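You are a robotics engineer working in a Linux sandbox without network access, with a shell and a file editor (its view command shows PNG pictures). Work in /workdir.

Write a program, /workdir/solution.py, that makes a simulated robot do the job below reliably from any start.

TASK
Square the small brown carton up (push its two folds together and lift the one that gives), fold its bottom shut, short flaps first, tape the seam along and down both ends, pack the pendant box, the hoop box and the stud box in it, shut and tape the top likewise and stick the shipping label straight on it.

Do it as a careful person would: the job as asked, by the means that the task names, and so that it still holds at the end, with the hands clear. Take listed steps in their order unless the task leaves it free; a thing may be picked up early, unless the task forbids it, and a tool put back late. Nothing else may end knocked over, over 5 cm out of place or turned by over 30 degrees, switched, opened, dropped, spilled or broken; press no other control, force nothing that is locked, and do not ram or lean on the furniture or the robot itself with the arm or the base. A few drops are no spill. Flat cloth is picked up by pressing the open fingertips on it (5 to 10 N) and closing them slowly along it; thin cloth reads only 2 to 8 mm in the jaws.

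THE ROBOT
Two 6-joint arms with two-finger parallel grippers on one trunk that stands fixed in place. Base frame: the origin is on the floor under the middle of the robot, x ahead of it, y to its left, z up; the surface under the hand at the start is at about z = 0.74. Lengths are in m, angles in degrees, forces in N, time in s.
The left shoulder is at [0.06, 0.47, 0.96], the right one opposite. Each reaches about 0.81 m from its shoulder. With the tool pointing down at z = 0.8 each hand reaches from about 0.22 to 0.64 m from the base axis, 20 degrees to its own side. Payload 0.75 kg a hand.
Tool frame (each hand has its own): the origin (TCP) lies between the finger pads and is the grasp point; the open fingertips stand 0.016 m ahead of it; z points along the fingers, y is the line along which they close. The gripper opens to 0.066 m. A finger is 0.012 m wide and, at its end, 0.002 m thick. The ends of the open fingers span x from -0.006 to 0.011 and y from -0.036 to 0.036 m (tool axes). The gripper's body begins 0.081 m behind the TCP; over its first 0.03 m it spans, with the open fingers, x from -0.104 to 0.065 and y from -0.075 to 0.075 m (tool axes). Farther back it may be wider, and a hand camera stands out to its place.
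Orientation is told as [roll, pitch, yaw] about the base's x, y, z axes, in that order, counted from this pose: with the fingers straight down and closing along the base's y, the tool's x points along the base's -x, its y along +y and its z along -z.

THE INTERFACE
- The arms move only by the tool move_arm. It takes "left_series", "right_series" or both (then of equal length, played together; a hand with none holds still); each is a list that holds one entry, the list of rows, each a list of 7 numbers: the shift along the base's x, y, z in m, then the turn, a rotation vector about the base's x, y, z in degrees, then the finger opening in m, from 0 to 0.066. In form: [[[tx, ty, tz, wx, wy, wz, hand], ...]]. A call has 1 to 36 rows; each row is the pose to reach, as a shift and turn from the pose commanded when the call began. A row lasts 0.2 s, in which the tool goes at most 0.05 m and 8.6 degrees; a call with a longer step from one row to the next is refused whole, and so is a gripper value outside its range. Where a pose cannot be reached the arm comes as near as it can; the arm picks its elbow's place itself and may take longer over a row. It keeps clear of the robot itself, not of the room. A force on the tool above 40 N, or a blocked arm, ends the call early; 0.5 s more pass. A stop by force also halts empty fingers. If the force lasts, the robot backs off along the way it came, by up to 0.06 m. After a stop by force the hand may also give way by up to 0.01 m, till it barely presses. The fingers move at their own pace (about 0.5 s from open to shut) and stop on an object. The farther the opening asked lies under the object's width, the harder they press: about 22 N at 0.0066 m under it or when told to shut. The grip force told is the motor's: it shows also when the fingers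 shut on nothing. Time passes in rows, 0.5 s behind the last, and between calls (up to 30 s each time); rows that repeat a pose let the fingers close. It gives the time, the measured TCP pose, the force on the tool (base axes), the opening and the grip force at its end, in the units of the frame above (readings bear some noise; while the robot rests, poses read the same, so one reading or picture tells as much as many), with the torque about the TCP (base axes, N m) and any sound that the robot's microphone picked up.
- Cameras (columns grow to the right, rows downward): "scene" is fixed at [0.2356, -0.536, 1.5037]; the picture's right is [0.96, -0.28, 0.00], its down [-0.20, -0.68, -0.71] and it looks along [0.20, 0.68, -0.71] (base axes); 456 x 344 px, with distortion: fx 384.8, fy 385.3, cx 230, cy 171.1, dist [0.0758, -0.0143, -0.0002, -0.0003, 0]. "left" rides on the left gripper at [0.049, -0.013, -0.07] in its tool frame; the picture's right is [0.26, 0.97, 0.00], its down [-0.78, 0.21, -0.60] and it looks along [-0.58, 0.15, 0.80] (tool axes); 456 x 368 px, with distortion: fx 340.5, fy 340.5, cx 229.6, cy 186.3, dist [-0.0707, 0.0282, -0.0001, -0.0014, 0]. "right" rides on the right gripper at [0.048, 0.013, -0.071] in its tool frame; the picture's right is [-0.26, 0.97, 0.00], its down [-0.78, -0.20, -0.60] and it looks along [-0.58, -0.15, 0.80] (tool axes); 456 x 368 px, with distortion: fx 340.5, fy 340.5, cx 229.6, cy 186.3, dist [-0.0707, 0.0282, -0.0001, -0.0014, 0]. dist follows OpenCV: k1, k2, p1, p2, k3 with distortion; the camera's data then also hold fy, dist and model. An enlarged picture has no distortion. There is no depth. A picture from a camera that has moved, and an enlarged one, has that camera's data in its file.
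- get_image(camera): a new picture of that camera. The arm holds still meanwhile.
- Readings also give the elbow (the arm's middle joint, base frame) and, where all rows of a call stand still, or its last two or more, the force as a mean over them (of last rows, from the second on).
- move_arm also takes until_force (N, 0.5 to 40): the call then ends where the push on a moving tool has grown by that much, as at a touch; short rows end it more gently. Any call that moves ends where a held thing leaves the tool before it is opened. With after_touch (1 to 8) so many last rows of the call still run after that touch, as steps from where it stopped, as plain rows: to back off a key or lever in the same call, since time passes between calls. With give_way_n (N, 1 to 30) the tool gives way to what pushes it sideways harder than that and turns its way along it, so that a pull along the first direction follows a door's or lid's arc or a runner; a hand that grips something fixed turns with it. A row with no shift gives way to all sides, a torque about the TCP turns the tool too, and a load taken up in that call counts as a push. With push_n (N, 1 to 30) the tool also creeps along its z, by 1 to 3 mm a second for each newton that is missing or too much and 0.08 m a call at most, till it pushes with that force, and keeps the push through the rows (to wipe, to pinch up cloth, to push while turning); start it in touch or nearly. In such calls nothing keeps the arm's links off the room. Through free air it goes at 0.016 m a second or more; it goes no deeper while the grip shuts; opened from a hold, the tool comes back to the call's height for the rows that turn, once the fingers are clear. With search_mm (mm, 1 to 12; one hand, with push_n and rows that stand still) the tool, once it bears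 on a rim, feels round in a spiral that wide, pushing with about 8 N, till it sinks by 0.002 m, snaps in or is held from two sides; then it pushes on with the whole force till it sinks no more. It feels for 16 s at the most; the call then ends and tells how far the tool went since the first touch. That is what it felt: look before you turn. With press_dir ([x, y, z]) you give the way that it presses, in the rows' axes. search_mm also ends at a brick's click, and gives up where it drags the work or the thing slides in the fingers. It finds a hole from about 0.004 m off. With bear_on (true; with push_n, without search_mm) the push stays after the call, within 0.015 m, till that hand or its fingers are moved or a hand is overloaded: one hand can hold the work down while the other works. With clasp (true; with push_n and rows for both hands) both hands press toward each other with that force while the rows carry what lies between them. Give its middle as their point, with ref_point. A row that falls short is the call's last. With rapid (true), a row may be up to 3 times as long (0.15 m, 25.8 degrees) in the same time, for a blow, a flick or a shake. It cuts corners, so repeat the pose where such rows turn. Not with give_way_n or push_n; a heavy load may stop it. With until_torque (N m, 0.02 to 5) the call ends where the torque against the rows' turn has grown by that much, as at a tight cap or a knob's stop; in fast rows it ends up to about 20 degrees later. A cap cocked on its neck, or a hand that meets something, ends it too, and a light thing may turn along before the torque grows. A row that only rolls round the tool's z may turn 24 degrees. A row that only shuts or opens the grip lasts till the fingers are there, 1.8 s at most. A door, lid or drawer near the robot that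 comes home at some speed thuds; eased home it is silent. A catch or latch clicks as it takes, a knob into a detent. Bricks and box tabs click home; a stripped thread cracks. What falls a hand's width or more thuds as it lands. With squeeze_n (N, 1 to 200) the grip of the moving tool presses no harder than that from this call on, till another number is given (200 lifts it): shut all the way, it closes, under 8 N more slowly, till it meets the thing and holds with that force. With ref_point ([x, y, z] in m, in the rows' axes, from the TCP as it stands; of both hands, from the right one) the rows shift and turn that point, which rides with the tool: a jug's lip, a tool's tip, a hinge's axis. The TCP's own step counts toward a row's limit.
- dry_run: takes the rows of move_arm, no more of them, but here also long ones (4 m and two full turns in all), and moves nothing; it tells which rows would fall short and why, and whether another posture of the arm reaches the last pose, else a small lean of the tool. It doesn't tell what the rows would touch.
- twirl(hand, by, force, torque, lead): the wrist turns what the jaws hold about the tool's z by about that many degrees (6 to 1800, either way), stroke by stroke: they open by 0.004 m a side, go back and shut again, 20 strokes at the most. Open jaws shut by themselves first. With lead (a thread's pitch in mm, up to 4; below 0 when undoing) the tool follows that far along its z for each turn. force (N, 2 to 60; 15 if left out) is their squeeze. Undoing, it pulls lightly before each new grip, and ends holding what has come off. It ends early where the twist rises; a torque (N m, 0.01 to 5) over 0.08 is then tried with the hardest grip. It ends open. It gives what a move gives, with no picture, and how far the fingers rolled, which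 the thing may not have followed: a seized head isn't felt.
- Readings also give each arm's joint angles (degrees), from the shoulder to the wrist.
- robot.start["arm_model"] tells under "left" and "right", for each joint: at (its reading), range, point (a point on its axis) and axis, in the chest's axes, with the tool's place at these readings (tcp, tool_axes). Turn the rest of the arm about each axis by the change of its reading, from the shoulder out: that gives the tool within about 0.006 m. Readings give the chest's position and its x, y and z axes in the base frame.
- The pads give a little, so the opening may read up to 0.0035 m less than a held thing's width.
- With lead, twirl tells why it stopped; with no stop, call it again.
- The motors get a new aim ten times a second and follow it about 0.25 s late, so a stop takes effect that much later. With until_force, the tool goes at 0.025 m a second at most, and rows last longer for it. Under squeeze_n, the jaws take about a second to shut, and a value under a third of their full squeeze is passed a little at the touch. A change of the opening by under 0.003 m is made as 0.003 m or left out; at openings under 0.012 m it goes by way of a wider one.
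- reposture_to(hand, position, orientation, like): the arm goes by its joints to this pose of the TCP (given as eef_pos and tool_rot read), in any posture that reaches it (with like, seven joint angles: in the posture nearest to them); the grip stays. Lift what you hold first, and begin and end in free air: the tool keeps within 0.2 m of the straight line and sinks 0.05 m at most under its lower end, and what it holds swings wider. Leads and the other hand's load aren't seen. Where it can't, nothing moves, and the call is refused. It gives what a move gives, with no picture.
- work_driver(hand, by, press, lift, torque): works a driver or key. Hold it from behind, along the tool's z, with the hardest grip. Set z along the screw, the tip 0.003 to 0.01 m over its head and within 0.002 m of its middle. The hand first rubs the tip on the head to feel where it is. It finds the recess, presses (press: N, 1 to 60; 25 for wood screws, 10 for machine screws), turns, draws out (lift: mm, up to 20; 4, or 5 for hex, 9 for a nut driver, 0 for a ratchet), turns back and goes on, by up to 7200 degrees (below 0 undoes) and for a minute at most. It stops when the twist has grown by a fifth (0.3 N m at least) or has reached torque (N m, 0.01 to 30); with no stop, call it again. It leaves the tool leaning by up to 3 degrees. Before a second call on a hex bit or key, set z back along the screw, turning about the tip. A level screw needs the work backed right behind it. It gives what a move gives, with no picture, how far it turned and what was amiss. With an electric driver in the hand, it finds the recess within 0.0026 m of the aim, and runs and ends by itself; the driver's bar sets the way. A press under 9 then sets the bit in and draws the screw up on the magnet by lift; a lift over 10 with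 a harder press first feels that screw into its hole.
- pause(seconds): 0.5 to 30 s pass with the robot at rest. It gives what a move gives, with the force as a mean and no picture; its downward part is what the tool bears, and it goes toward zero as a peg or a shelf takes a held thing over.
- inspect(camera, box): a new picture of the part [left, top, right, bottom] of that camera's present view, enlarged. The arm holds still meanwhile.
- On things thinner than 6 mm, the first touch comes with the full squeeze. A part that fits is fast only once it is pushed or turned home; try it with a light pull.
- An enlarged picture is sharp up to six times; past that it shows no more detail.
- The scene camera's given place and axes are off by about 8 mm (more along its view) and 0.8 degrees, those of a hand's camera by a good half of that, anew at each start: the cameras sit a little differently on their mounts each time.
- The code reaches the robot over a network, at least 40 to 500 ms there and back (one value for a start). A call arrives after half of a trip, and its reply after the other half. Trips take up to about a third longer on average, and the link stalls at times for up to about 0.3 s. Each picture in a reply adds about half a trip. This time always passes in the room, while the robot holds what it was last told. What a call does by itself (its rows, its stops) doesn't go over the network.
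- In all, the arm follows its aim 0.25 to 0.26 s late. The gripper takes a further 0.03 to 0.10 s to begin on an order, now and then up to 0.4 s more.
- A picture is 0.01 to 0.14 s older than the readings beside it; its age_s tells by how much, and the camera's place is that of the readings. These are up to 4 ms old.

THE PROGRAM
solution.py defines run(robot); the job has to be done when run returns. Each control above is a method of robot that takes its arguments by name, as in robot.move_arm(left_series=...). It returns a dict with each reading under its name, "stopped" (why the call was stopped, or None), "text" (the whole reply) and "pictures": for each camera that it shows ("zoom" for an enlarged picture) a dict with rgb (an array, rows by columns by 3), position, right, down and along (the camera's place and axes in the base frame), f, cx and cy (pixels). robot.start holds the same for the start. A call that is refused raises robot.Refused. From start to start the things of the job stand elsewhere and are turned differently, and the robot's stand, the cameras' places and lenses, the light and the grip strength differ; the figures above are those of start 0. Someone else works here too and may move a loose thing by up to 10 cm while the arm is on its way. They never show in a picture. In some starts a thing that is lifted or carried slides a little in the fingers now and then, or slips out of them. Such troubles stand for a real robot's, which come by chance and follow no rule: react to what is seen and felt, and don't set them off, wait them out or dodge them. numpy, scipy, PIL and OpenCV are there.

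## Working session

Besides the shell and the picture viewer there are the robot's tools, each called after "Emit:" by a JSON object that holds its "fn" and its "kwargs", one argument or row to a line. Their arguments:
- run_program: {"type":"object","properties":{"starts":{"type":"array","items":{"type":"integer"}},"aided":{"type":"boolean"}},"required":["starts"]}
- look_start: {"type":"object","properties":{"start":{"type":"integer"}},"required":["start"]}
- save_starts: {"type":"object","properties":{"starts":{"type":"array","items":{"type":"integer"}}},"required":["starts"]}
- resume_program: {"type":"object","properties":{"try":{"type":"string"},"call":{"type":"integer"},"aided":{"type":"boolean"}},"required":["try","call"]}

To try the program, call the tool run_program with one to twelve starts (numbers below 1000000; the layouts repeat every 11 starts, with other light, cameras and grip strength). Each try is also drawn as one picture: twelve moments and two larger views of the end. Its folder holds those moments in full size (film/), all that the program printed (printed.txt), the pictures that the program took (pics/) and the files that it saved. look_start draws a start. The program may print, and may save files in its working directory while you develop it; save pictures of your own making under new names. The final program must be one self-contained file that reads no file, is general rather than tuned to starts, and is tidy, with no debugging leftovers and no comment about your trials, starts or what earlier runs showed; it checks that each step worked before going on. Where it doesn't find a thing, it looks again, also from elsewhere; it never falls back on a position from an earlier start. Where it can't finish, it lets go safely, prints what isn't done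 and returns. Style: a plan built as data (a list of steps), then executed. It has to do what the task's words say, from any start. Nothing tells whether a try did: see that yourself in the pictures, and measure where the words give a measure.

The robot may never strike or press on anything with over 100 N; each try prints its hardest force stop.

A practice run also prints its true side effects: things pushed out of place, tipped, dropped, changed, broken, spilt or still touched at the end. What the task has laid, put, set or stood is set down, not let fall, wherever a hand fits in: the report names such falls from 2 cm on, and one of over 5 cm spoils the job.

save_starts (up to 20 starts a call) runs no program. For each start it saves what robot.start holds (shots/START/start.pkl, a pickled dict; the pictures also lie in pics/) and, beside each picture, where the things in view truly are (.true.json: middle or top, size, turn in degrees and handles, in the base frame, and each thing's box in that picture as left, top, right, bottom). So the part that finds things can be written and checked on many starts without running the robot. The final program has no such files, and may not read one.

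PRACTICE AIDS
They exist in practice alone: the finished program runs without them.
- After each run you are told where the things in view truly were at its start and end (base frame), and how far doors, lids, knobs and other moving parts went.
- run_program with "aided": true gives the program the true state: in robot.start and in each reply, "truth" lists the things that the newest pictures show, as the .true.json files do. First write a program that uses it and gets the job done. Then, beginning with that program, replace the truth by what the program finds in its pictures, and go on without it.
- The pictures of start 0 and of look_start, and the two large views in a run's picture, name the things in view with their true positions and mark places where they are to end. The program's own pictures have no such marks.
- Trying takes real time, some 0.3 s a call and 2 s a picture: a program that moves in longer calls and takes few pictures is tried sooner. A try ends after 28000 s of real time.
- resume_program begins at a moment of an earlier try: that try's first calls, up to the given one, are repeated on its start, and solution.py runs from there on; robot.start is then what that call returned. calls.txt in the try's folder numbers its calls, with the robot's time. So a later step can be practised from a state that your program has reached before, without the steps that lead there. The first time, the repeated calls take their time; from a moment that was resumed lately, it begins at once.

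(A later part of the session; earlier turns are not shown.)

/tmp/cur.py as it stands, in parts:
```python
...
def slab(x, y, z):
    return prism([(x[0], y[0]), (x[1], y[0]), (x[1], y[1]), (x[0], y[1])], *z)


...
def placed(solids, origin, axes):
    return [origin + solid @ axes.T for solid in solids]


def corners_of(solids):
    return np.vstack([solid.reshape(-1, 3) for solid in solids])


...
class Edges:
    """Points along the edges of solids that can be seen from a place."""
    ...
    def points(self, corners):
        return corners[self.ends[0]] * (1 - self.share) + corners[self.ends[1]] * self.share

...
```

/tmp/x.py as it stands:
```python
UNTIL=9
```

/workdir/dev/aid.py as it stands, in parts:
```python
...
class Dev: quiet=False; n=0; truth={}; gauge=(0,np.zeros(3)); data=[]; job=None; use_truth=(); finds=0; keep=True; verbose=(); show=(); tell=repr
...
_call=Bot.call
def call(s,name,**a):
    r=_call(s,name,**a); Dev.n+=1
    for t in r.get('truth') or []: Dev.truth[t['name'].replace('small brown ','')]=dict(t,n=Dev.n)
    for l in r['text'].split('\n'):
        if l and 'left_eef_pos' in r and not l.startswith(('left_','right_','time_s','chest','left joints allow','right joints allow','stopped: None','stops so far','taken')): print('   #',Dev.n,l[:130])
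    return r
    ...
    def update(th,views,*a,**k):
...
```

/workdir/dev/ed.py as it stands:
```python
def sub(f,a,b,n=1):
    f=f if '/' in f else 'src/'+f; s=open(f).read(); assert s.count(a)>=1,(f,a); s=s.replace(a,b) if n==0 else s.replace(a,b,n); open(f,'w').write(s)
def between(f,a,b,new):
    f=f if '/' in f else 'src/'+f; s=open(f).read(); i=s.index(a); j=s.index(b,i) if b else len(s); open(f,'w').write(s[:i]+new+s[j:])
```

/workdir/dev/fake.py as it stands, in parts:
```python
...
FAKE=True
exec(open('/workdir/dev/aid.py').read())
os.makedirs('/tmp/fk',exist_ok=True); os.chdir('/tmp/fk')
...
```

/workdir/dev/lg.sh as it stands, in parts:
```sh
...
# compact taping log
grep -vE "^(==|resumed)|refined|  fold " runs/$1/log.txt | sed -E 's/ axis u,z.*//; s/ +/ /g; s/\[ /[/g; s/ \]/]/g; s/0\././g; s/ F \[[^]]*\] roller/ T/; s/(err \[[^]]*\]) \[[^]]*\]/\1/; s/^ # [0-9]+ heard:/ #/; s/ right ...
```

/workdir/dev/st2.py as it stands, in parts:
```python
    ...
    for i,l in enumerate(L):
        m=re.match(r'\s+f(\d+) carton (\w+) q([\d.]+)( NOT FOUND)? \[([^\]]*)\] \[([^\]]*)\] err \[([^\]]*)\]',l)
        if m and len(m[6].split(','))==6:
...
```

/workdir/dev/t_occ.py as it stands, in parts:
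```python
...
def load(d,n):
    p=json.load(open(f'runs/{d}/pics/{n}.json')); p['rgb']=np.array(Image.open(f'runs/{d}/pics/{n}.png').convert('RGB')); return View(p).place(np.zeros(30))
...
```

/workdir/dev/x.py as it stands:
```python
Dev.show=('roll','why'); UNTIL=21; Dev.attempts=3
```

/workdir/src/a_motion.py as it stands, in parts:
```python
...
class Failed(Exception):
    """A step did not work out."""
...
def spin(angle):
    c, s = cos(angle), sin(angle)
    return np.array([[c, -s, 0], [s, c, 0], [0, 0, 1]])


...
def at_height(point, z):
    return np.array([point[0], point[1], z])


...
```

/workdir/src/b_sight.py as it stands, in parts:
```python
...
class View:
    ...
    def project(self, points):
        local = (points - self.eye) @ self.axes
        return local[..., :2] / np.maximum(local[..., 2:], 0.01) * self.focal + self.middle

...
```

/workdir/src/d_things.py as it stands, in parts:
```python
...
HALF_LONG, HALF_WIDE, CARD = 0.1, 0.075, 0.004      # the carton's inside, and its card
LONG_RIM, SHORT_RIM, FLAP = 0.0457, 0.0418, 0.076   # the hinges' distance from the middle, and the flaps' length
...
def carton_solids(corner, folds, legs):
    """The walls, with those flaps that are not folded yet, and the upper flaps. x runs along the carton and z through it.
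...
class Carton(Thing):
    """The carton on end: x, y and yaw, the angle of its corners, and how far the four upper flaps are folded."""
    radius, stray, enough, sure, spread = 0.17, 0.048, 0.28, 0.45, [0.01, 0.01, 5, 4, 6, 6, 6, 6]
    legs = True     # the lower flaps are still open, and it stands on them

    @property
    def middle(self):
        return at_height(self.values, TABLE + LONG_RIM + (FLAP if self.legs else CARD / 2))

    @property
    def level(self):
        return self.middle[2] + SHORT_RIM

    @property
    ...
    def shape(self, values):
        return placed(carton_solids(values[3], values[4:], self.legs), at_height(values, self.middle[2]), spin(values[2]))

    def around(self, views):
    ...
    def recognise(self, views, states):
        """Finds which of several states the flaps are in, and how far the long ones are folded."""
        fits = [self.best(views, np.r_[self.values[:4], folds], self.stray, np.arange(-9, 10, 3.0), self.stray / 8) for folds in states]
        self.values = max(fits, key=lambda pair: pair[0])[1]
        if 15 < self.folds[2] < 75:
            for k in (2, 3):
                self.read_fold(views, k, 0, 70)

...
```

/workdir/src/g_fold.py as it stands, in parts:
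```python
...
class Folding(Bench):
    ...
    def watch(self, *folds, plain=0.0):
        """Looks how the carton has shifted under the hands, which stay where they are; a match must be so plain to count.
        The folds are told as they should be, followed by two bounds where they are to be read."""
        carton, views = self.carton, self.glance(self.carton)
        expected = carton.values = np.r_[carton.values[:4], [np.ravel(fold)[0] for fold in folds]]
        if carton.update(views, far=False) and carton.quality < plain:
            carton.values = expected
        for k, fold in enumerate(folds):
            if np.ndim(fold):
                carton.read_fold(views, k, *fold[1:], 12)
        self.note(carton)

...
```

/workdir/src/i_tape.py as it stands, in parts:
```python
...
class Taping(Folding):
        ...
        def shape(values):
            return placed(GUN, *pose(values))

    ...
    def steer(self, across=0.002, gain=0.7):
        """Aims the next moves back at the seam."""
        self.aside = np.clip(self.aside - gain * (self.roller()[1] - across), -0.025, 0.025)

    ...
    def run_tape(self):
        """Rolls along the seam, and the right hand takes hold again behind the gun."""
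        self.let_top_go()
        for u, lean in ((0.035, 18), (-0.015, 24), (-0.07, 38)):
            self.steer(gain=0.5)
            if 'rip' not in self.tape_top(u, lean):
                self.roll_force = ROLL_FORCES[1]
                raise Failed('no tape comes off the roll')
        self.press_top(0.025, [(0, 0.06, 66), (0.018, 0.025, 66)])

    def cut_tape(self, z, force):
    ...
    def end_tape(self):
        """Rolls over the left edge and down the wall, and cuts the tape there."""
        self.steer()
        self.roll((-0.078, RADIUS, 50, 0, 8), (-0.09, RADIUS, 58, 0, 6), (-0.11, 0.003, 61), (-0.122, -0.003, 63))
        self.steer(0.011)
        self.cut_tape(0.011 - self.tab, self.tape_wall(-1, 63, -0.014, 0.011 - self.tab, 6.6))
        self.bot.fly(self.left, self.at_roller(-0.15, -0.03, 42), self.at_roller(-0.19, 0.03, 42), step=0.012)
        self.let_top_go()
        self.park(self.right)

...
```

```bash
cd /workdir && cat > dev/showfind.py <<'E'
import sys,glob,pickle; import numpy as np
for f in sorted(glob.glob('/workdir/src/[a-y]_*.py')): exec(compile(open(f).read(),f,'exec'))
np.set_printoptions(precision=3,suppress=True,linewidth=190)
def loadfind(f):
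    d=pickle.load(open(f,'rb')); th=object.__new__(globals()[d['cls']]); th.__dict__.update(d['before']); V=[]
    for x in d['views']: v=object.__new__(View); v.__dict__.update(x); V.append(v)
    return th,V,d
if __name__=='__main__':
    rows=[]
    for a in sys.argv[1:]:
        r,n=a.split(':'); th,V,d=loadfind(f'runs/{r}/find_{int(n):03d}.pkl'); out=[]
        for v in V:
            im=v.rgb.copy(); im[v.arms]=im[v.arms]//2+np.array([0,0,60],np.uint8)
            for vals,c in ((d['found'],(255,0,0)),(np.nan_to_num(d['true']),(0,255,255))):
                S=th.shape(vals)
                for p in v.project(Edges(S,v.eye,0.005).points(corners_of(S))): cv2.circle(im,tuple(p.round().clip(-999,9999).astype(int)),1,c,-1)
            out.append(cv2.resize(im,(456,360)))
        rows+=out
    while len(rows)%4: rows.append(rows[0]*0)
    cv2.imwrite('pics/m.png',np.vstack([np.hstack(rows[i:i+4]) for i in range(0,len(rows),4)])[...,::-1])
E
python3 dev/showfind.py 129_start1010:41 129_start1010:48 129_start1010:58 129_start1010:40 129_start1010:47
```

```text
(no output)
```

View /workdir/pics/m.png

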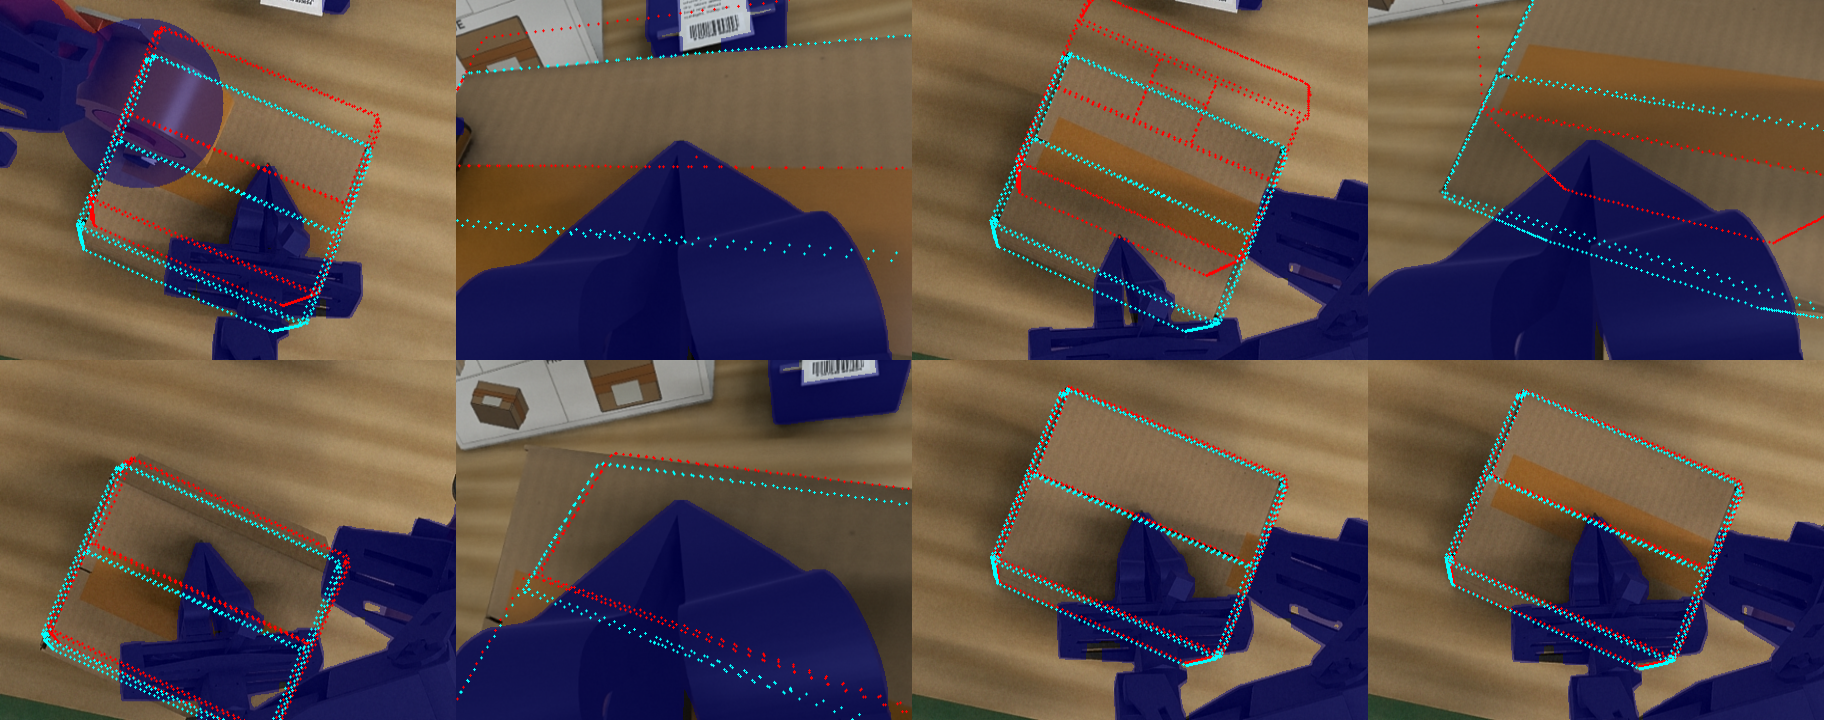

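```bash
cd /workdir && sed -n 38,60p src/g_fold.py; cat src/h_move.py; grep -n "carton" src/k_label.py src/j_pack.py | cut -c1-170
```

```text
    def see_folds(self, states):
        """Looks, with the hands out of the way, how far the folding has got."""
        self.park()
        views = self.overview(self.carton)
        self.carton.recognise(views, states)
        if not self.carton.update(views):
            self.seek(self.carton)
        self.note(self.carton)

    @property
    def short_flaps_caught(self):
        return self.carton.folds[:2].min() > 75 and self.carton.folds[2] > 22

    @property
    def folded(self):
        return self.short_flaps_caught and self.carton.folds[3] > 18

    def at_short_flap(self, hand, inward, up, lean):
        course = self.carton.values[2] + 90 - 90 * hand.sign
        return flank(self.on_carton(hand.sign * (inward - HALF_LONG - CARD / 2), 0, up), course, lean, 0.04)

    def fold_short_flaps(self):
        """Presses both short flaps down at once, so that their pushes cancel."""


# ---------------------------------------------------------------- carrying the carton

LIFT = 0.018    # the carton is carried this far over the table
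SQUEEZE = 9     # and clasped with this force


def rolled(place, angle):
    """A stop for the carton on the table, rolled from its side onto its top flaps (90) or its bottom (-90):
    its middle, its axes (along, bottom to top, across) and the hands' lean toward its top."""
    height = (LONG_RIM + (FLAP if angle > 0 else CARD / 2)) * abs(sin(angle)) + (HALF_WIDE + CARD) * cos(angle)
    return at_height(place, TABLE + height), spin(place[2]) @ turn(-angle * X), np.interp(angle, [-90, 0], [-11, 15])


def carried(stops):
    """From the first of the stops to the last, by way of all of them lifted."""
    return [stops[0], *[(middle + LIFT * UP, *rest) for middle, *rest in stops], stops[-1]]


class Carrying(Folding):
    def at_end(self, hand, stop, gap=HALF_LONG + CARD, offset=0.0, up=0.0, opening=OPEN):
        middle, axes, lean = stop
        tip = middle + axes @ [-hand.sign * gap, 0.014, offset] + up * UP
        return by_tip(tip, axes @ frame([hand.sign * cos(lean), sin(lean), 0], -Y), opening)

    def clasp(self, thing, route, offset=0.0, opening=0.012):
        """Clasps the carton by its ends between the fingertips of both hands, and takes it along a route.
        With the left hand spread and the right one nearly shut, all fingertips bear."""
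        def pose(hand, stop, gap, up=0.0, force=0.0):
            at = self.at_end(hand, stop, gap, offset, up, OPEN if hand is self.left else opening)
            return hand.pressing(at, force * hand.sign * stop[1][:, 0], at[0])

        def both(stops, gap, up=0.0, force=0.0, **options):
            self.bot.play({hand: [pose(hand, stop, gap, up, force) for stop in stops] for hand in self.hands}, **options)

        def go():
            stops = route()
            for hand in self.hands:
                self.bot.travel(hand, [pose(hand, stops[0], wall + 0.06, 0.04), *[pose(hand, stop, wall) for stop in stops]],
                                [thing.name, 'label', 'tape gun'], 0.002)
            return stops

        wall = HALF_LONG + CARD
        first, *stops = self.line_up(thing, go)
        both([first], wall + 0.04, free=True)
        both([first], wall + 0.022, free=True, step=0.01)
        both([first], wall, step=0.008)
        both([first], wall, force=SQUEEZE, step=0.008)
        both(stops[:-1], wall, force=SQUEEZE, step=0.015, swing=5)
        both(stops[-1:], wall, force=SQUEEZE, step=0.004)
        both(stops[-1:], wall, step=0.008)
        both(stops[-1:], wall + 0.02, step=0.008, free=True)
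        both(stops[-1:], wall + 0.05, 0.03, step=0.012, free=True)

    def work_place(self):
        """Where both hands reach all flaps and the gun can pass: x, y and yaw."""
        return np.array([max(0.4, self.edge + 0.125), 0.122, -102])

    def stand_up(self):
        """Stands the open carton on its top flaps, with its bottom up."""
        blank, place = self.blank, self.work_place()

        def route():
            middle = blank.centre + CARD * UP + arc(blank.values[3], blank.axes[:, 0], HALF_WIDE)
            start = np.array([max(middle[0], 0.335), place[1], -90])
            return carried([(middle, blank.axes, 15), *[rolled(start + (place - start) * angle / 90, angle) for angle in range(0, 91, 10)]])

        self.clasp(blank, route, 0.022)
        self.carton.values = np.r_[place, 90, 0, 0, 0, 0]
        self.find(self.carton)

    def turn_over(self):
        """Turns the carton onto its taped bottom. Its open flaps swing away from the robot, short of the label."""
        carton, (near, far) = self.carton, np.minimum(self.label.tip[0] - np.array([0.155, 0.11]), 0.37)

        def place(angle):
            return np.array([np.interp(angle, [-70, -20], [far, near]), 0.09, -94])

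        self.clasp(carton, lambda: carried([rolled(carton.values, 90), *[rolled(place(angle), angle) for angle in range(90, -91, -10)]]))
        carton.legs, carton.values = False, np.r_[place(-90), 90, 0, 0, 0, 0]
        self.find(carton)

    def shove(self, place):
        """Carries the carton elsewhere while it stands on its flaps, and slides it there once it stands on its bottom."""
        carton = self.carton

        def route():
            stops = [rolled(values, 90 if carton.legs else -90) for values in (carton.values, place)]
            return carried(stops) if carton.legs else [*stops, stops[-1]]

        self.clasp(carton, route, opening=0.012 if carton.legs else OPEN)
        carton.values = np.r_[place, carton.values[3:]]
        self.find(carton)

    def keep_at(self, place, leeway):
        for slack in (1, 1, 1.5, 2):
            if np.all(abs(self.carton.values[:3] - place) < slack * np.array(leeway)):
                return
            self.shove(place)
        raise Failed('the carton does not get into place')

    def place_for_folding(self):
        self.see_folds(FOLD_STATES)
        self.keep_at(self.work_place(), [0.02, 0.018, 6])

    def place_for_taping(self):
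        if self.carton.folds[2:].min() > 60:
            self.see_folds([FOLD_STATES[-1], (90, 90, 90, 90)])
        self.keep_at(self.work_place(), [0.016, 0.011, 6])

    def place_for_packing(self):
        self.keep_at(np.array([np.clip(self.label.tip[0] - 0.11, self.edge + 0.07, 0.37), -0.02, -90]), [0.02, 0.02, 7])
src/k_label.py:18:        return self.on_carton(-hand.sign * u, flap * LABEL_ASIDE, 1.5 * CARD + up)
src/k_label.py:22:        back = -hand.sign * toward(self.carton.values[2] - skew)
src/k_label.py:28:        return by_tip(self.over_label(hand, flap, u, up), tilt(heading(-hand.sign * self.carton.axes[:, 0]), 35, 180), 0.03)
src/k_label.py:31:        """The hand, its roll and the flap with which the label can be brought to the carton as it stands."""
src/k_label.py:34:            routes = ((hand, self.peel_route(*way), ['label']), (hand, self.lay_route(*way), ['carton']),
src/k_label.py:35:                      (other, [self.press_pose(hand, flap, u, up) for u, up in ((-0.03, 0.06), (-0.03, 0), (0.035, 0))], ['carton']))
src/k_label.py:38:        self.note(self.carton)
src/k_label.py:43:        """Moves the carton, if it stands where the hand must be to take the label."""
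src/k_label.py:44:        carton, values = self.carton, self.carton.values
src/k_label.py:50:            carton.values = np.r_[place, values[3:]]
src/k_label.py:52:                                                                      ['carton']) is not None for hand in self.hands):
src/k_label.py:53:                carton.values = values
src/k_label.py:54:                self.note(carton)
src/k_label.py:56:        raise Failed('the label and the carton cannot both be reached')
src/k_label.py:71:        """Sees how far from straight the label lies on the carton, over that length. None if it does not show."""
src/k_label.py:73:        laid = LaidLabel(np.r_[self.over_label(hand, flap, 0, 0)[:2], self.carton.values[2] + 90 - 90 * hand.sign], length)
src/k_label.py:76:            return wrap(laid.values[2] - self.carton.values[2], 180)
src/k_label.py:82:        _, poses = self.approach(self.carton, self.lay_route, [self.way], free=[self.hands[hand is self.left]])
src/k_label.py:106:        bot.travel(other, [self.press_pose(hand, flap, u, up) for u, up in ((-0.03, 0.06), (-0.03, 0), (0.035, 0))], ['carton'])
src/k_label.py:112:        back = -hand.sign * self.carton.axes[:, 0]
src/k_label.py:121:        self.find(self.carton)
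src/k_label.py:124:            raise Failed('the label does not lie straight on the carton')
src/j_pack.py:5:FLOOR = 2 * CARD        # of the carton, over the table
src/j_pack.py:10:    def in_carton(self, u, z, bank=0.0, opening=None):
src/j_pack.py:11:        """The pose inside the carton, with the hand banked so that its body keeps to the middle."""
src/j_pack.py:12:        n = self.carton.axes[:, 1]
src/j_pack.py:13:        return at_height(self.on_carton(u, 0.028, 0), z), turn(-bank * n) @ tilt(heading(n), PACK_LEAN), opening
src/j_pack.py:18:        bot.fly(right, self.in_carton(0.018 * side, low + 0.034, 3 * side), step=0.008)
src/j_pack.py:19:        bot.fly(right, self.in_carton(-0.02 * side, low + 0.034, -5 * side, 0.008), step=0.01)
src/j_pack.py:21:        bot.go(right, self.in_carton(-0.022 * side, low, -5 * side), step=0.006)
src/j_pack.py:22:        bot.go(right, self.in_carton(0, low, 0, OPEN), step=0.002)
src/j_pack.py:23:        bot.track(right, [self.in_carton(0.01 * side, low, side)] * 2, 0.005, step=0.003)
src/j_pack.py:24:        bot.go(right, self.in_carton(0, low, 0, 0.05), step=0.005)
src/j_pack.py:27:        """Sets a box into the carton: at its right end (1), its left end (-1) or between them (0)."""
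src/j_pack.py:28:        bot, right, box, high = self.bot, self.right, self.boxes[name], self.carton.level + FLAP + 0.062
src/j_pack.py:32:            beside, facing, _ = self.in_carton(0.2, LID + 0.02)
src/j_pack.py:34:                    (at_height(beside, LID + 0.06), facing), (at_height(beside, high),), self.in_carton(0.026 * side, high, 6 * side),
src/j_pack.py:35:                    self.in_carton(0.026 * side, LID + FLOOR, 6 * side)]
src/j_pack.py:40:        self.find(self.carton)
src/j_pack.py:41:        _, poses = self.approach(box, route, [(right, 0), (right, 180)], [*self.boxes, 'carton'])
src/j_pack.py:51:            bot.fly(right, self.in_carton(0.026 * side, z, 6 * side), step=0.012)
src/j_pack.py:52:        bot.track(right, [self.in_carton(0.026 * side, z, 6 * side) for z in (low + 0.06, low + 0.042, low + 0.015, low)], 0.006, step=0.008)
src/j_pack.py:54:            raise Failed(f'the {name} does not get down into the carton')
src/j_pack.py:60:        bot.fly(right, self.in_carton(0, low + 0.04), step=0.008)
src/j_pack.py:61:        bot.fly(right, self.in_carton(0, high), step=0.02)
```

```bash
cd /workdir && python3 - <<'E'
exec(open('dev/ed.py').read())
f='src/d_things.py'
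sub(f,"""    legs = True     # the lower flaps are still open, and it stands on them
""","""    legs = True     # the lower flaps are still open, and it stands on them
    taped = 0       # the length of the upper seam that is taped, from its right end on
""")
sub(f,"""        return placed(carton_solids(values[3], values[4:], self.legs), at_height(values, self.middle[2]), spin(values[2]))
""","""        folds, tape = values[4:], []
        if self.taped:
            folds = np.where(folds > 75, 90, folds)
            tape = [slab(HALF_LONG + CARD - np.array([self.taped, 0]), (-0.024, 0.024), LONG_RIM + np.array([0.002, 0.0025]))]
        return placed(carton_solids(values[3], folds, self.legs) + tape, at_height(values, self.middle[2]), spin(values[2]))
""")
sub(f,"""        if 15 < self.folds[2] < 75:
            for k in (2, 3):""","""        if 15 < self.folds[2] < 75:
            self.taped = 0
            for k in (2, 3):""")
sub('src/g_fold.py',"            if np.ndim(fold):","            if np.ndim(fold) and not carton.taped:")
sub('src/h_move.py',"carton.legs, carton.values = False, np.r_","carton.legs, carton.taped, carton.values = False, 0, np.r_")
f='src/i_tape.py'
sub(f,"""                raise Failed('no tape comes off the roll')
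""","""                raise Failed('no tape comes off the roll')
            self.carton.taped = max(self.carton.taped, HALF_LONG + CARD - u)
""")
sub(f,"""        self.steer(0.011)
""","""        self.carton.taped = 2 * (HALF_LONG + CARD)
        self.steer(0.011)
""")
E
cat > dev/t_tape.py <<'E'
exec(open('dev/showfind.py').read().split("if __name__")[0])
import re
for d in sys.argv[1:]:
  for log in sorted(glob.glob(f'runs/{d}/log.txt')):
    taped=0; out=[]
    for l in open(log):
        if re.match(r'\s+\d+ \[-0.07 ',l): taped=max(taped,.174)
        if re.match(r'\s+\d+ \[-0.122 ',l) or l.startswith(('== 18','== 40')): taped=.208
        if l.startswith(('== 21','== 46')): taped=0
        m=re.match(r'\s+f(\d+) carton (\w+)',l)
        if m and taped:
            try: th,V,D=loadfind(log.replace('log.txt',f'find_{int(m[1]):03d}.pkl'))
            except Exception: continue
            if D['true'] is None: continue
            th.values=np.r_[th.values[:4],90,90,90,90]; v0=th.values; r=[]
            for th.taped in (0,taped):
                th.values=v0; th.update(V,far=False); r.append('q%.2f %s'%(th.quality,np.round((th.values-D['true'])[:3]*[1000,1000,1]).astype(int).tolist()))
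            print(log[5:-8],m[1],m[2],taped,*r)
E
python3 dev/t_tape.py '129*' '128*' '109*' 2>&1 | cut -c1-120
```

```text
129_start1010 41 sr 0.174 q0.51 [25, -4, 0] q0.62 [1, 0, 0]
129_start1010 42 s 0.208 q0.52 [2, -1, 0] q0.66 [2, -1, 0]
129_start1010 43 s 0.208 q0.50 [3, -1, 0] q0.63 [2, -1, 0]
129_start1010 44 s 0.208 q0.52 [2, -1, 0] q0.64 [2, 1, 0]
129_start1010 46 s 0.208 q0.49 [2, -1, 0] q0.66 [2, -1, 0]
129_start1010 47 s 0.208 q0.46 [2, -1, 1] q0.67 [1, -1, 0]
129_start1010 48 sr 0.208 q0.46 [2, 1, 0] q0.67 [1, -1, 0]
129_start1010 49 sr 0.208 q0.28 [94, -29, 3] q0.33 [52, -16, 1]
129_start1010 50 sr 0.208 q0.25 [90, -26, 5] q0.25 [90, -26, 5]
129_start1010 51 s 0.208 q0.33 [74, -24, 0] q0.32 [52, -17, 0]
129_start1010 52 s 0.208 q0.48 [2, -1, 1] q0.64 [1, -1, 0]
129_start1010 53 s 0.208 q0.44 [1, -1, 1] q0.60 [2, 1, 0]
129_start1010 55 s 0.208 q0.49 [2, 0, 0] q0.62 [1, -1, 0]
129_start1010 56 s 0.208 q0.50 [2, -1, 0] q0.61 [1, -1, 0]
129_start1010 57 sr 0.208 q0.47 [0, -1, 0] q0.67 [1, -1, 0]
129_start1010 58 sr 0.208 q0.40 [6, -5, 0] q0.29 [85, -23, 0]
128_start1006 34 sr 0.174 q0.60 [-1, 0, 0] q0.73 [-1, -1, 0]
128_start1006 35 s 0.208 q0.57 [0, -1, 0] q0.75 [0, -2, 0]
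128_start1008 38 sr 0.174 q0.53 [-1, 1, 1] q0.66 [-1, 0, 1]
128_start1008 39 s 0.208 q0.51 [1, 2, 0] q0.75 [0, 0, 0]
128_start1010 44 sr 0.174 q0.49 [1, -1, 0] q0.67 [1, 1, 0]
128_start1010 45 s 0.208 q0.52 [3, 0, 0] q0.71 [2, 1, 0]
128_start1011 34 sr 0.174 q0.37 [33, 30, 2] q0.77 [-1, -5, 0]
128_start1011 35 slr 0.208 q0.51 [-1, -1, 0] q0.74 [-1, -1, 0]
128_start62 33 sr 0.174 q0.37 [29, 1, 1] q0.78 [-1, 3, 1]
128_start62 34 s 0.208 q0.61 [0, 0, 0] q0.78 [-1, -2, 0]
128_start63 36 sr 0.174 q0.31 [23, -5, 0] q0.71 [0, 2, 0]
128_start63 37 s 0.208 q0.48 [0, 2, 0] q0.70 [0, 2, 0]
109_start66 39 sr 0.174 q0.54 [0, 4, 1] q0.63 [0, 4, 0]
109_start66 41 s 0.208 q0.49 [0, 3, 0] q0.66 [0, 3, 0]
109_start66 42 slr 0.208 q0.33 [0, 1, 0] q0.31 [0, 0, 0]
109_start66 43 slr 0.208 q0.34 [0, 1, 0] q0.35 [-1, 1, 0]
109_start66 44 slr 0.208 q0.38 [0, -1, 0] q0.36 [0, -1, 0]
109_start66 63 sr 0.174 q0.40 [25, -3, 0] q0.70 [-2, 0, 0]
109_start66 66 s 0.208 q0.48 [-1, 0, 0] q0.60 [-1, 0, 0]
109_start66 67 s 0.208 q0.51 [-1, 0, 0] q0.59 [-1, 0, 0]
109_start66 69 s 0.208 q0.50 [-1, 1, 0] q0.67 [-1, 0, 0]
109_start69 37 sr 0.174 q0.64 [-1, -2, 1] q0.62 [-1, -2, 0]
109_start69 39 s 0.208 q0.65 [0, -2, 0] q0.68 [0, -2, 0]
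109_start69 40 slr 0.208 q0.38 [4, -4, -3] q0.39 [4, -2, -3]
109_start69 41 slr 0.208 q0.47 [0, -2, 0] q0.42 [11, 50, 0]
109_start69 42 slr 0.208 q0.38 [14, 47, -1] q0.38 [14, 47, -1]
109_start69 63 sr 0.174 q0.59 [-1, -1, 0] q0.71 [-1, -1, 0]
109_start69 65 slr 0.208 q0.58 [0, -1, 0] q0.73 [0, -1, 0]
109_start69 66 slr 0.208 q0.60 [-1, -1, 0] q0.74 [-1, -1, 0]
109_start69 68 s 0.208 q0.68 [-1, -3, 0] q0.68 [-1, -3, 0]
109_start69 70 s 0.208 q0.60 [-1, 0, 0] q0.76 [-1, -1, 0]
109_start71 32 sr 0.174 q0.50 [0, -1, 0] q0.71 [0, 0, 0]
109_start71 34 s 0.208 q0.55 [0, 1, 0] q0.76 [0, 1, 0]
109_start71 35 slr 0.208 q0.44 [32, -5, 0] q0.41 [0, 0, 0]
109_start71 36 slr 0.208 q0.49 [35, -1, 0] q0.42 [36, -2, 0]
109_start71 37 slr 0.208 q0.38 [0, 0, 0] q0.36 [0, 0, 0]
109_start71 68 sr 0.174 q0.55 [-1, 0, 0] q0.73 [0, 0, 0]
109_start71 71 sr 0.208 q0.48 [0, 1, 0] q0.63 [0, 0, 0]
109_start71 73 s 0.208 q0.54 [-1, 0, 0] q0.72 [-1, 0, 0]
109_start72 32 sr 0.174 q0.54 [1, 2, 0] q0.65 [1, 2, 0]
109_start72 34 s 0.208 q0.43 [1, 3, 0] q0.61 [1, 3, 0]
109_start72 35 slr 0.208 q0.36 [0, 0, 1] q0.34 [0, 0, 1]
109_start72 36 slr 0.208 q0.39 [0, 0, 1] q0.35 [0, 0, 1]
109_start72 37 slr 0.208 q0.34 [2, -1, 1] q0.34 [43, 33, 1]
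109_start72 63 sr 0.174 q0.56 [0, 0, 0] q0.68 [-1, -1, 0]
109_start72 66 s 0.208 q0.53 [-1, 1, 0] q0.55 [-1, 2, 0]
109_start72 68 s 0.208 q0.53 [-1, 0, 0] q0.66 [-1, 0, 0]
109_start75 44 sr 0.174 q0.58 [0, -1, 0] q0.69 [0, -1, 0]
109_start75 46 s 0.208 q0.53 [1, 0, 0] q0.72 [1, 0, 0]
109_start75 47 slr 0.208 q0.42 [29, 51, 0] q0.42 [29, 50, 0]
109_start75 48 slr 0.208 q0.38 [0, -1, 0] q0.41 [30, 50, 0]
109_start75 49 slr 0.208 q0.39 [0, -1, 0] q0.36 [30, 46, 1]
109_start76 55 sr 0.174 q0.62 [-1, 1, 0] q0.78 [-1, 2, 0]
109_start76 57 s 0.208 q0.57 [-1, 1, 0] q0.78 [-1, 2, 0]
109_start76 58 slr 0.208 q0.37 [0, 1, 0] q0.34 [-1, -1, 0]
109_start76 59 slr 0.208 q0.42 [0, 1, 0] q0.37 [-1, 1, 0]
109_start76 60 slr 0.208 q0.42 [0, 0, 0] q0.35 [0, -1, 0]
109_start76 79 sr 0.174 q0.60 [-2, 0, 0] q0.73 [-1, 1, 0]
109_start76 81 slr 0.208 q0.56 [-1, 0, 0] q0.74 [-1, 1, 0]
109_start76 82 slr 0.208 q0.61 [1, 1, 0] q0.79 [0, 1, 0]
109_start76 84 s 0.208 q0.63 [1, 1, 0] q0.72 [1, 1, 0]
109_start76 86 s 0.208 q0.60 [1, 1, 0] q0.75 [0, 1, 0]
```

```bash
cd /workdir && python3 - <<'E'
exec(open('dev/ed.py').read())
sub('dev/aid.py',"    r=_call(s,name,**a); Dev.n+=1\n","    try: r=_call(s,name,**a)\n    except Failed as e: print('   refused',Dev.n,name,str(e)[-60:],np.round(a.get('position',0),3),np.round(a.get('like',0))); raise\n    Dev.n+=1\n")
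E
echo "Dev.show=('roll','why'); UNTIL=20; Dev.attempts=1; Dev.verbose=('press_top',)" > dev/x.py; python3 dev/fake.py 9 2>&1 | tail -3
```

```text
   run_tape {'let_top_go:154 arms 17-5': -12, 'let_top_go:154 arms 14-9': 3}
END t 0
   calls 295 rows 776 pics 61 17s
```

Emit:
{"fn": "resume_program", "kwargs": {
  "try": "128_start1010",
  "call": 477,
  "aided": true
}}

```text
start 1010: the program ran to its end; ended at 926 s after 91 calls; force stops 1, the hardest at 40 N; side effects: tape gun is still touched; picture: runs/130_start1010/film.png
truly, at the start (base frame, m): pendant box middle [0.392, 0.043, 0.757], turned -158.0 degrees; small brown carton inside top [0.349, 0.346, 0.819], turned -92.0 degrees; hoop box middle [0.363, -0.093, 0.757], turned 152.0 degrees; stud box middle [0.539, -0.011, 0.757], turned 48.0 degrees; shipping label middle [0.658, 0.084, 0.815], turned -90.0 degrees; small brown carton left wall middle [0.389, 0.37, 0.748], turned to 2.0 degrees (shut 90.0, open 0.0); small brown carton left bottom flap middle [0.309, 0.372, 0.748], turned to 0.0 degrees (shut 90.0, open 0.0); small brown carton left top flap middle [0.469, 0.368, 0.748], turned to 0.0 degrees (shut 90.0, open 0.0); small brown carton front bottom flap middle [0.305, 0.347, 0.742], turned to -0.0 degrees (shut 90.0, open 0.0); small brown carton front top flap middle [0.472, 0.342, 0.742], turned to -0.0 degrees (shut 90.0, open 0.0); red tape gun middle [0.454, 0.604, 0.769], turned 10.0 degrees; small brown carton right wall middle [0.384, 0.17, 0.744], turned to 2.0 degrees (shut 90.0, open 0.0); small brown carton back wall middle [0.385, 0.195, 0.751], turned to 178.0 degrees (shut 90.0, open 0.0); small brown carton back bottom flap middle [0.301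, 0.197, 0.751], turned to 0.0 degrees (shut 90.0, open 0.0); small brown carton right top flap middle [0.464, 0.168, 0.744], turned to -0.0 degrees (shut 90.0, open 0.0); small brown carton back top flap middle [0.468, 0.193, 0.751], turned to 0.0 degrees (shut 90.0, open 0.0)
truly, at the end (base frame, m): small brown carton middle [0.337, 0.145, 0.861], turned -102.0 degrees; pendant box middle [0.322, -0.495, 0.757], turned -92.0 degrees; small brown carton inside top [0.412, 0.129, 0.901], turned -102.0 degrees; stud box middle [0.323, -0.387, 0.757], turned 89.0 degrees; shipping label middle [0.658, 0.084, 0.815], turned -90.0 degrees; small brown carton front bottom flap middle [0.374, 0.137, 0.907], turned to 88.8 degrees (shut 90.0, open 0.0); red tape gun middle [0.409, 0.085, 1.071], turned -84.0 degrees; small brown carton right bottom flap middle [0.399, 0.066, 0.903], turned to 90.0 degrees (shut 90.0, open 0.0); small brown carton back bottom flap middle [0.45, 0.12, 0.907], turned to 90.3 degrees (shut 90.0, open 0.0); small brown carton left bottom flap middle [0.425, 0.191, 0.903], turned to 90.0 degrees (shut 90.0, open 0.0); small brown carton right wall middle [0.391, 0.029, 0.861], turned to 89.4 degrees (shut 90.0, open 0.0); small brown carton left wall middle [0.433, 0.228, 0.861], turned to 89.4 degrees (shut 90.0, open 0.0); small brown carton back wall middle [0.487, 0.112, 0.861], turned to 90.6 degrees (shut 90.0, open 0.0); label feeder middle [0.696, 0.084, 0.777], turned -90.0 degrees; black fan pendant middle [0.555, -0.215, 0.77], turned -90.0 degrees
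truly, parts that move: small brown carton left wall turns from 90 (shut) to 0 (open) degrees: 2 at the start, 2 to 89.5 on the way, 89.4 at the end; small brown carton left bottom flap turns from 90 (shut) to 0 (open) degrees: 0 at the start, 0 to 90 on the way, 90 at the end; small brown carton left top flap turns from 90 (shut) to 0 (open) degrees: 0 at the start, 0 to 0 on the way, 0 at the end; small brown carton front bottom flap turns from 90 (shut) to 0 (open) degrees: -0 at the start, -0 to 88.9 on the way, 88.8 at the end; small brown carton front top flap turns from 90 (shut) to 0 (open) degrees: -0 at the start, -0 to 7.8 on the way, 7.7 at the end; small brown carton right wall turns from 90 (shut) to 0 (open) degrees: 2 at the start, 2 to 89.5 on the way, 89.4 at the end; small brown carton back wall turns from 90 (shut) to 0 (open) degrees: 178 at the start, 90.5 to 178 on the way, 90.6 at the end; small brown carton back bottom flap turns from 90 (shut) to 0 (open) degrees: 0 at the start, 0 to 90.4 on the way, 90.3 at the end
STOP 567 ('run_tape',) Failed('no tape comes off the roll') i:224
```

```bash
cd /workdir && grep -v "^==" runs/130_start1010/log.txt | sed -E 's/ axis u,z.*//; s/ +/ /g; s/0\././g; s/ phi.*//' | grep -v "^ right" | cut -c1-150 | head -60
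```

```text
resumed 128_start1010/mark_13_ .06
 sight grip [-.083 -.024 . ] tau 50 roller [141 14 -12] err [ -5 -24 5] [-5 1 -5] th 9
 only s roller [139 14 -14] err [-5 2 5] [ 0 0 -3] th 8
 only r roller [139 14 -14] err [ -5 -13 -1] [-3 0 0] th 8
 sight grip [-.089 -.027 .001] tau 52 roller [139 14 -14] err [ -3 -14 -2] [-4 0 -1] th 8
 f39 carton s q.56 [.401 .117] [-101, 89, 92, 90, 88, 96] err [2, -1, 0, 0, 2, 0, -1, 7] 0s
 500 press_:128 r [.442 .115 .99 ] lag [-1 1 0] F [ -6 -16 -1] w .0000 | c [.399 .118 .861] yaw -102
 501 settle(0) {r [.442 .115 .99 ] lag [-1 1 0] F [ -6 -16 -1] w .0000: array([.443, .114, .99 ])} | c [.399 .118 .861] yaw -102
 # 503 stopped in row 18 (right hand): the force on the tool passed its limit at 40 N (the readings are from after the stop); the command
 504 let_to:154 r [.334 .145 1.04 ] lag [ 0 2 14] F [ -2 -10 -4] w .0000 | c [.406 .125 .861] yaw -102
 507 press_:128 r [.439 .118 .992] lag [-5 4 2] F [ -6 -17 -1] w .0000 | c [.406 .125 .861] yaw -102
 511 settle(3) {r [.441 .116 .983] lag [-3 1 -8] F [ 8 21 -1] w .0000: array([.443, .114, .99 ])} | c [.406 .125 .861] yaw -102
 513 press_:132 r [.406 .117 .918] lag [ 3 3 34] F [-1 -2 16] w .0000 | c [.406 .125 .861] yaw -102
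 f40 carton s q.58 [.407 .124] [-101, 89, 91, 90, 89, 89] err [1, -1, 0, -1, 1, 0, 0, -1] 0s
 fold 2: 82 true 89
 fold 3: 88 true 90
 519 [ .13 -.052 8. ] F [ 6. -14. -.] roller [134 13 -52] err [ -5 -14 0] [-4 0 2] th 8
 521 [ .116 -.052 8. 3. ] F [-6. 9. -8.] roller [116 15 -46] err [-10 -12 -1] [-4 2 -1] th 5
 523 [ .116 -.052 8. 5.6 ] F [-7. 8. -8.] roller [115 17 -47] err [-19 -14 1] [-4 5 2] th 3
 525 [ .116 -.006 8. 5.6 ] F [ -8. 11. -1.] roller [115 15 -2] err [-21 -16 1] [-4 5 4] th 3
 527 [ .135 -.006 8. ] F [ 8. -17. 2.] roller [143 5 -13] err [ -9 -11 6] [-3 1 0] th 9
 529 [ .13 -.052 8. ] F [ 8. -15. -1.] roller [134 12 -58] err [ -8 -15 5] [-4 1 3] th 9
 531 [ .116 -.052 8. 3. ] F [-6. 1. -8.] roller [115 16 -53] err [-11 -14 6] [-4 2 2] th 5
 533 [ .13 -.052 8. ] F [ 6. -12. -2.] roller [137 17 -59] err [-13 -13 6] [-4 2 1] th 10
 535 [ .116 -.052 8. 3. ] F [-8. 9. -9.] roller [115 21 -53] err [-13 -14 6] [-4 2 2] th 6
 537 [ .116 -.052 8. 7.1 ] F [ -7. 8. -1.] roller [117 25 -58] err [-29 -17 11] [-4 7 4] th 3
 539 [ .116 -.006 8. 7.1 ] F [-1. 1. -14.] roller [114 24 -12] err [-28 -17 12] [-4 7 4] th 3
 541 [ .135 -.006 8. ] F [ 9. -16. 2.] roller [141 19 -15] err [-12 -17 8] [-5 2 1] th 10
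 543 [ .13 -.052 8. ] F [ 8. -17. -.] roller [135 22 -60] err [-12 -18 7] [-5 2 3] th 10
 545 [ .116 -.052 8. 3. ] F [-7. 7. -8.] roller [113 22 -54] err [-12 -15 8] [-4 2 0] th 6
 547 [ .13 -.052 8. ] F [ 7. -15. -2.] roller [136 -1 -60] err [-13 -14 8] [-4 2 1] th 10
 549 [ .116 -.052 8. 3. ] F [-6. 8. -8.] roller [113 8 -55] err [-12 -18 8] [-5 2 3] th 6
 551 [ .116 -.052 8. 7.1 ] F [-7. 7. -9.] roller [114 10 -59] err [-28 -20 13] [-5 7 3] th 3
 # 552 heard: rip
 553 [ .116 -.006 8. 7.1 ] F [ -9. 11. -11.] roller [113 9 -13] err [-29 -20 13] [-5 7 3] th 3
 555 [ .1 .022 1. ] F [ 8. -14. 3.] roller [103 6 15] err [-13 -21 9] [-6 2 2] th 12
 557 [ .085 .022 12. ] F [ 7. -13. 2.] roller [87 18 15] err [-14 -20 8] [-6 2 0] th 14
 559 [ .079 .02 12. ] F [ 7. -13. 1.] roller [81 19 14] err [-14 -20 8] [-6 2 0] th 14
 561 [ .079 .012 12. . 12. ] F [ 2. -1. 15.] roller [80 18 12] err [-13 -21 8] [-6 2 1] th 14
 563 [ .072 .012 14. . 12. ] F [ 4. -9. 8.] roller [69 12 12] err [-11 -20 8] [-6 2 1] th 14
 567 [ .035 .012 18. . 12. ] F [ 5. -8. 7.] roller [31 15 13] err [-14 -22 7] [-6 2 1] th 17
STOP 567 ('run_tape',) Failed('no tape comes off the roll') i:224
 c [.401 .13 .861] yaw -102
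```

```bash
cd /workdir && ls runs/130_start1010/gun*png runs/129_start1010/gun*png; python3 - <<'E'
import cv2,glob,numpy as np
F=[f for f in sorted(glob.glob('runs/130_start1010/gun*png')+glob.glob('runs/129_start1010/gun*png')) if cv2.imread(f).shape[1]>1000]
cv2.imwrite('pics/m.png',np.vstack([cv2.imread(f) for f in (F[0],F[-1])]))
E
```

```text
runs/129_start1010/gun_482.png
runs/129_start1010/gun_487.png
runs/129_start1010/gun_686.png
runs/129_start1010/gun_691.png
runs/129_start1010/gun_793.png
runs/129_start1010/gun_798.png
runs/130_start1010/gun_482.png
runs/130_start1010/gun_487.png
```

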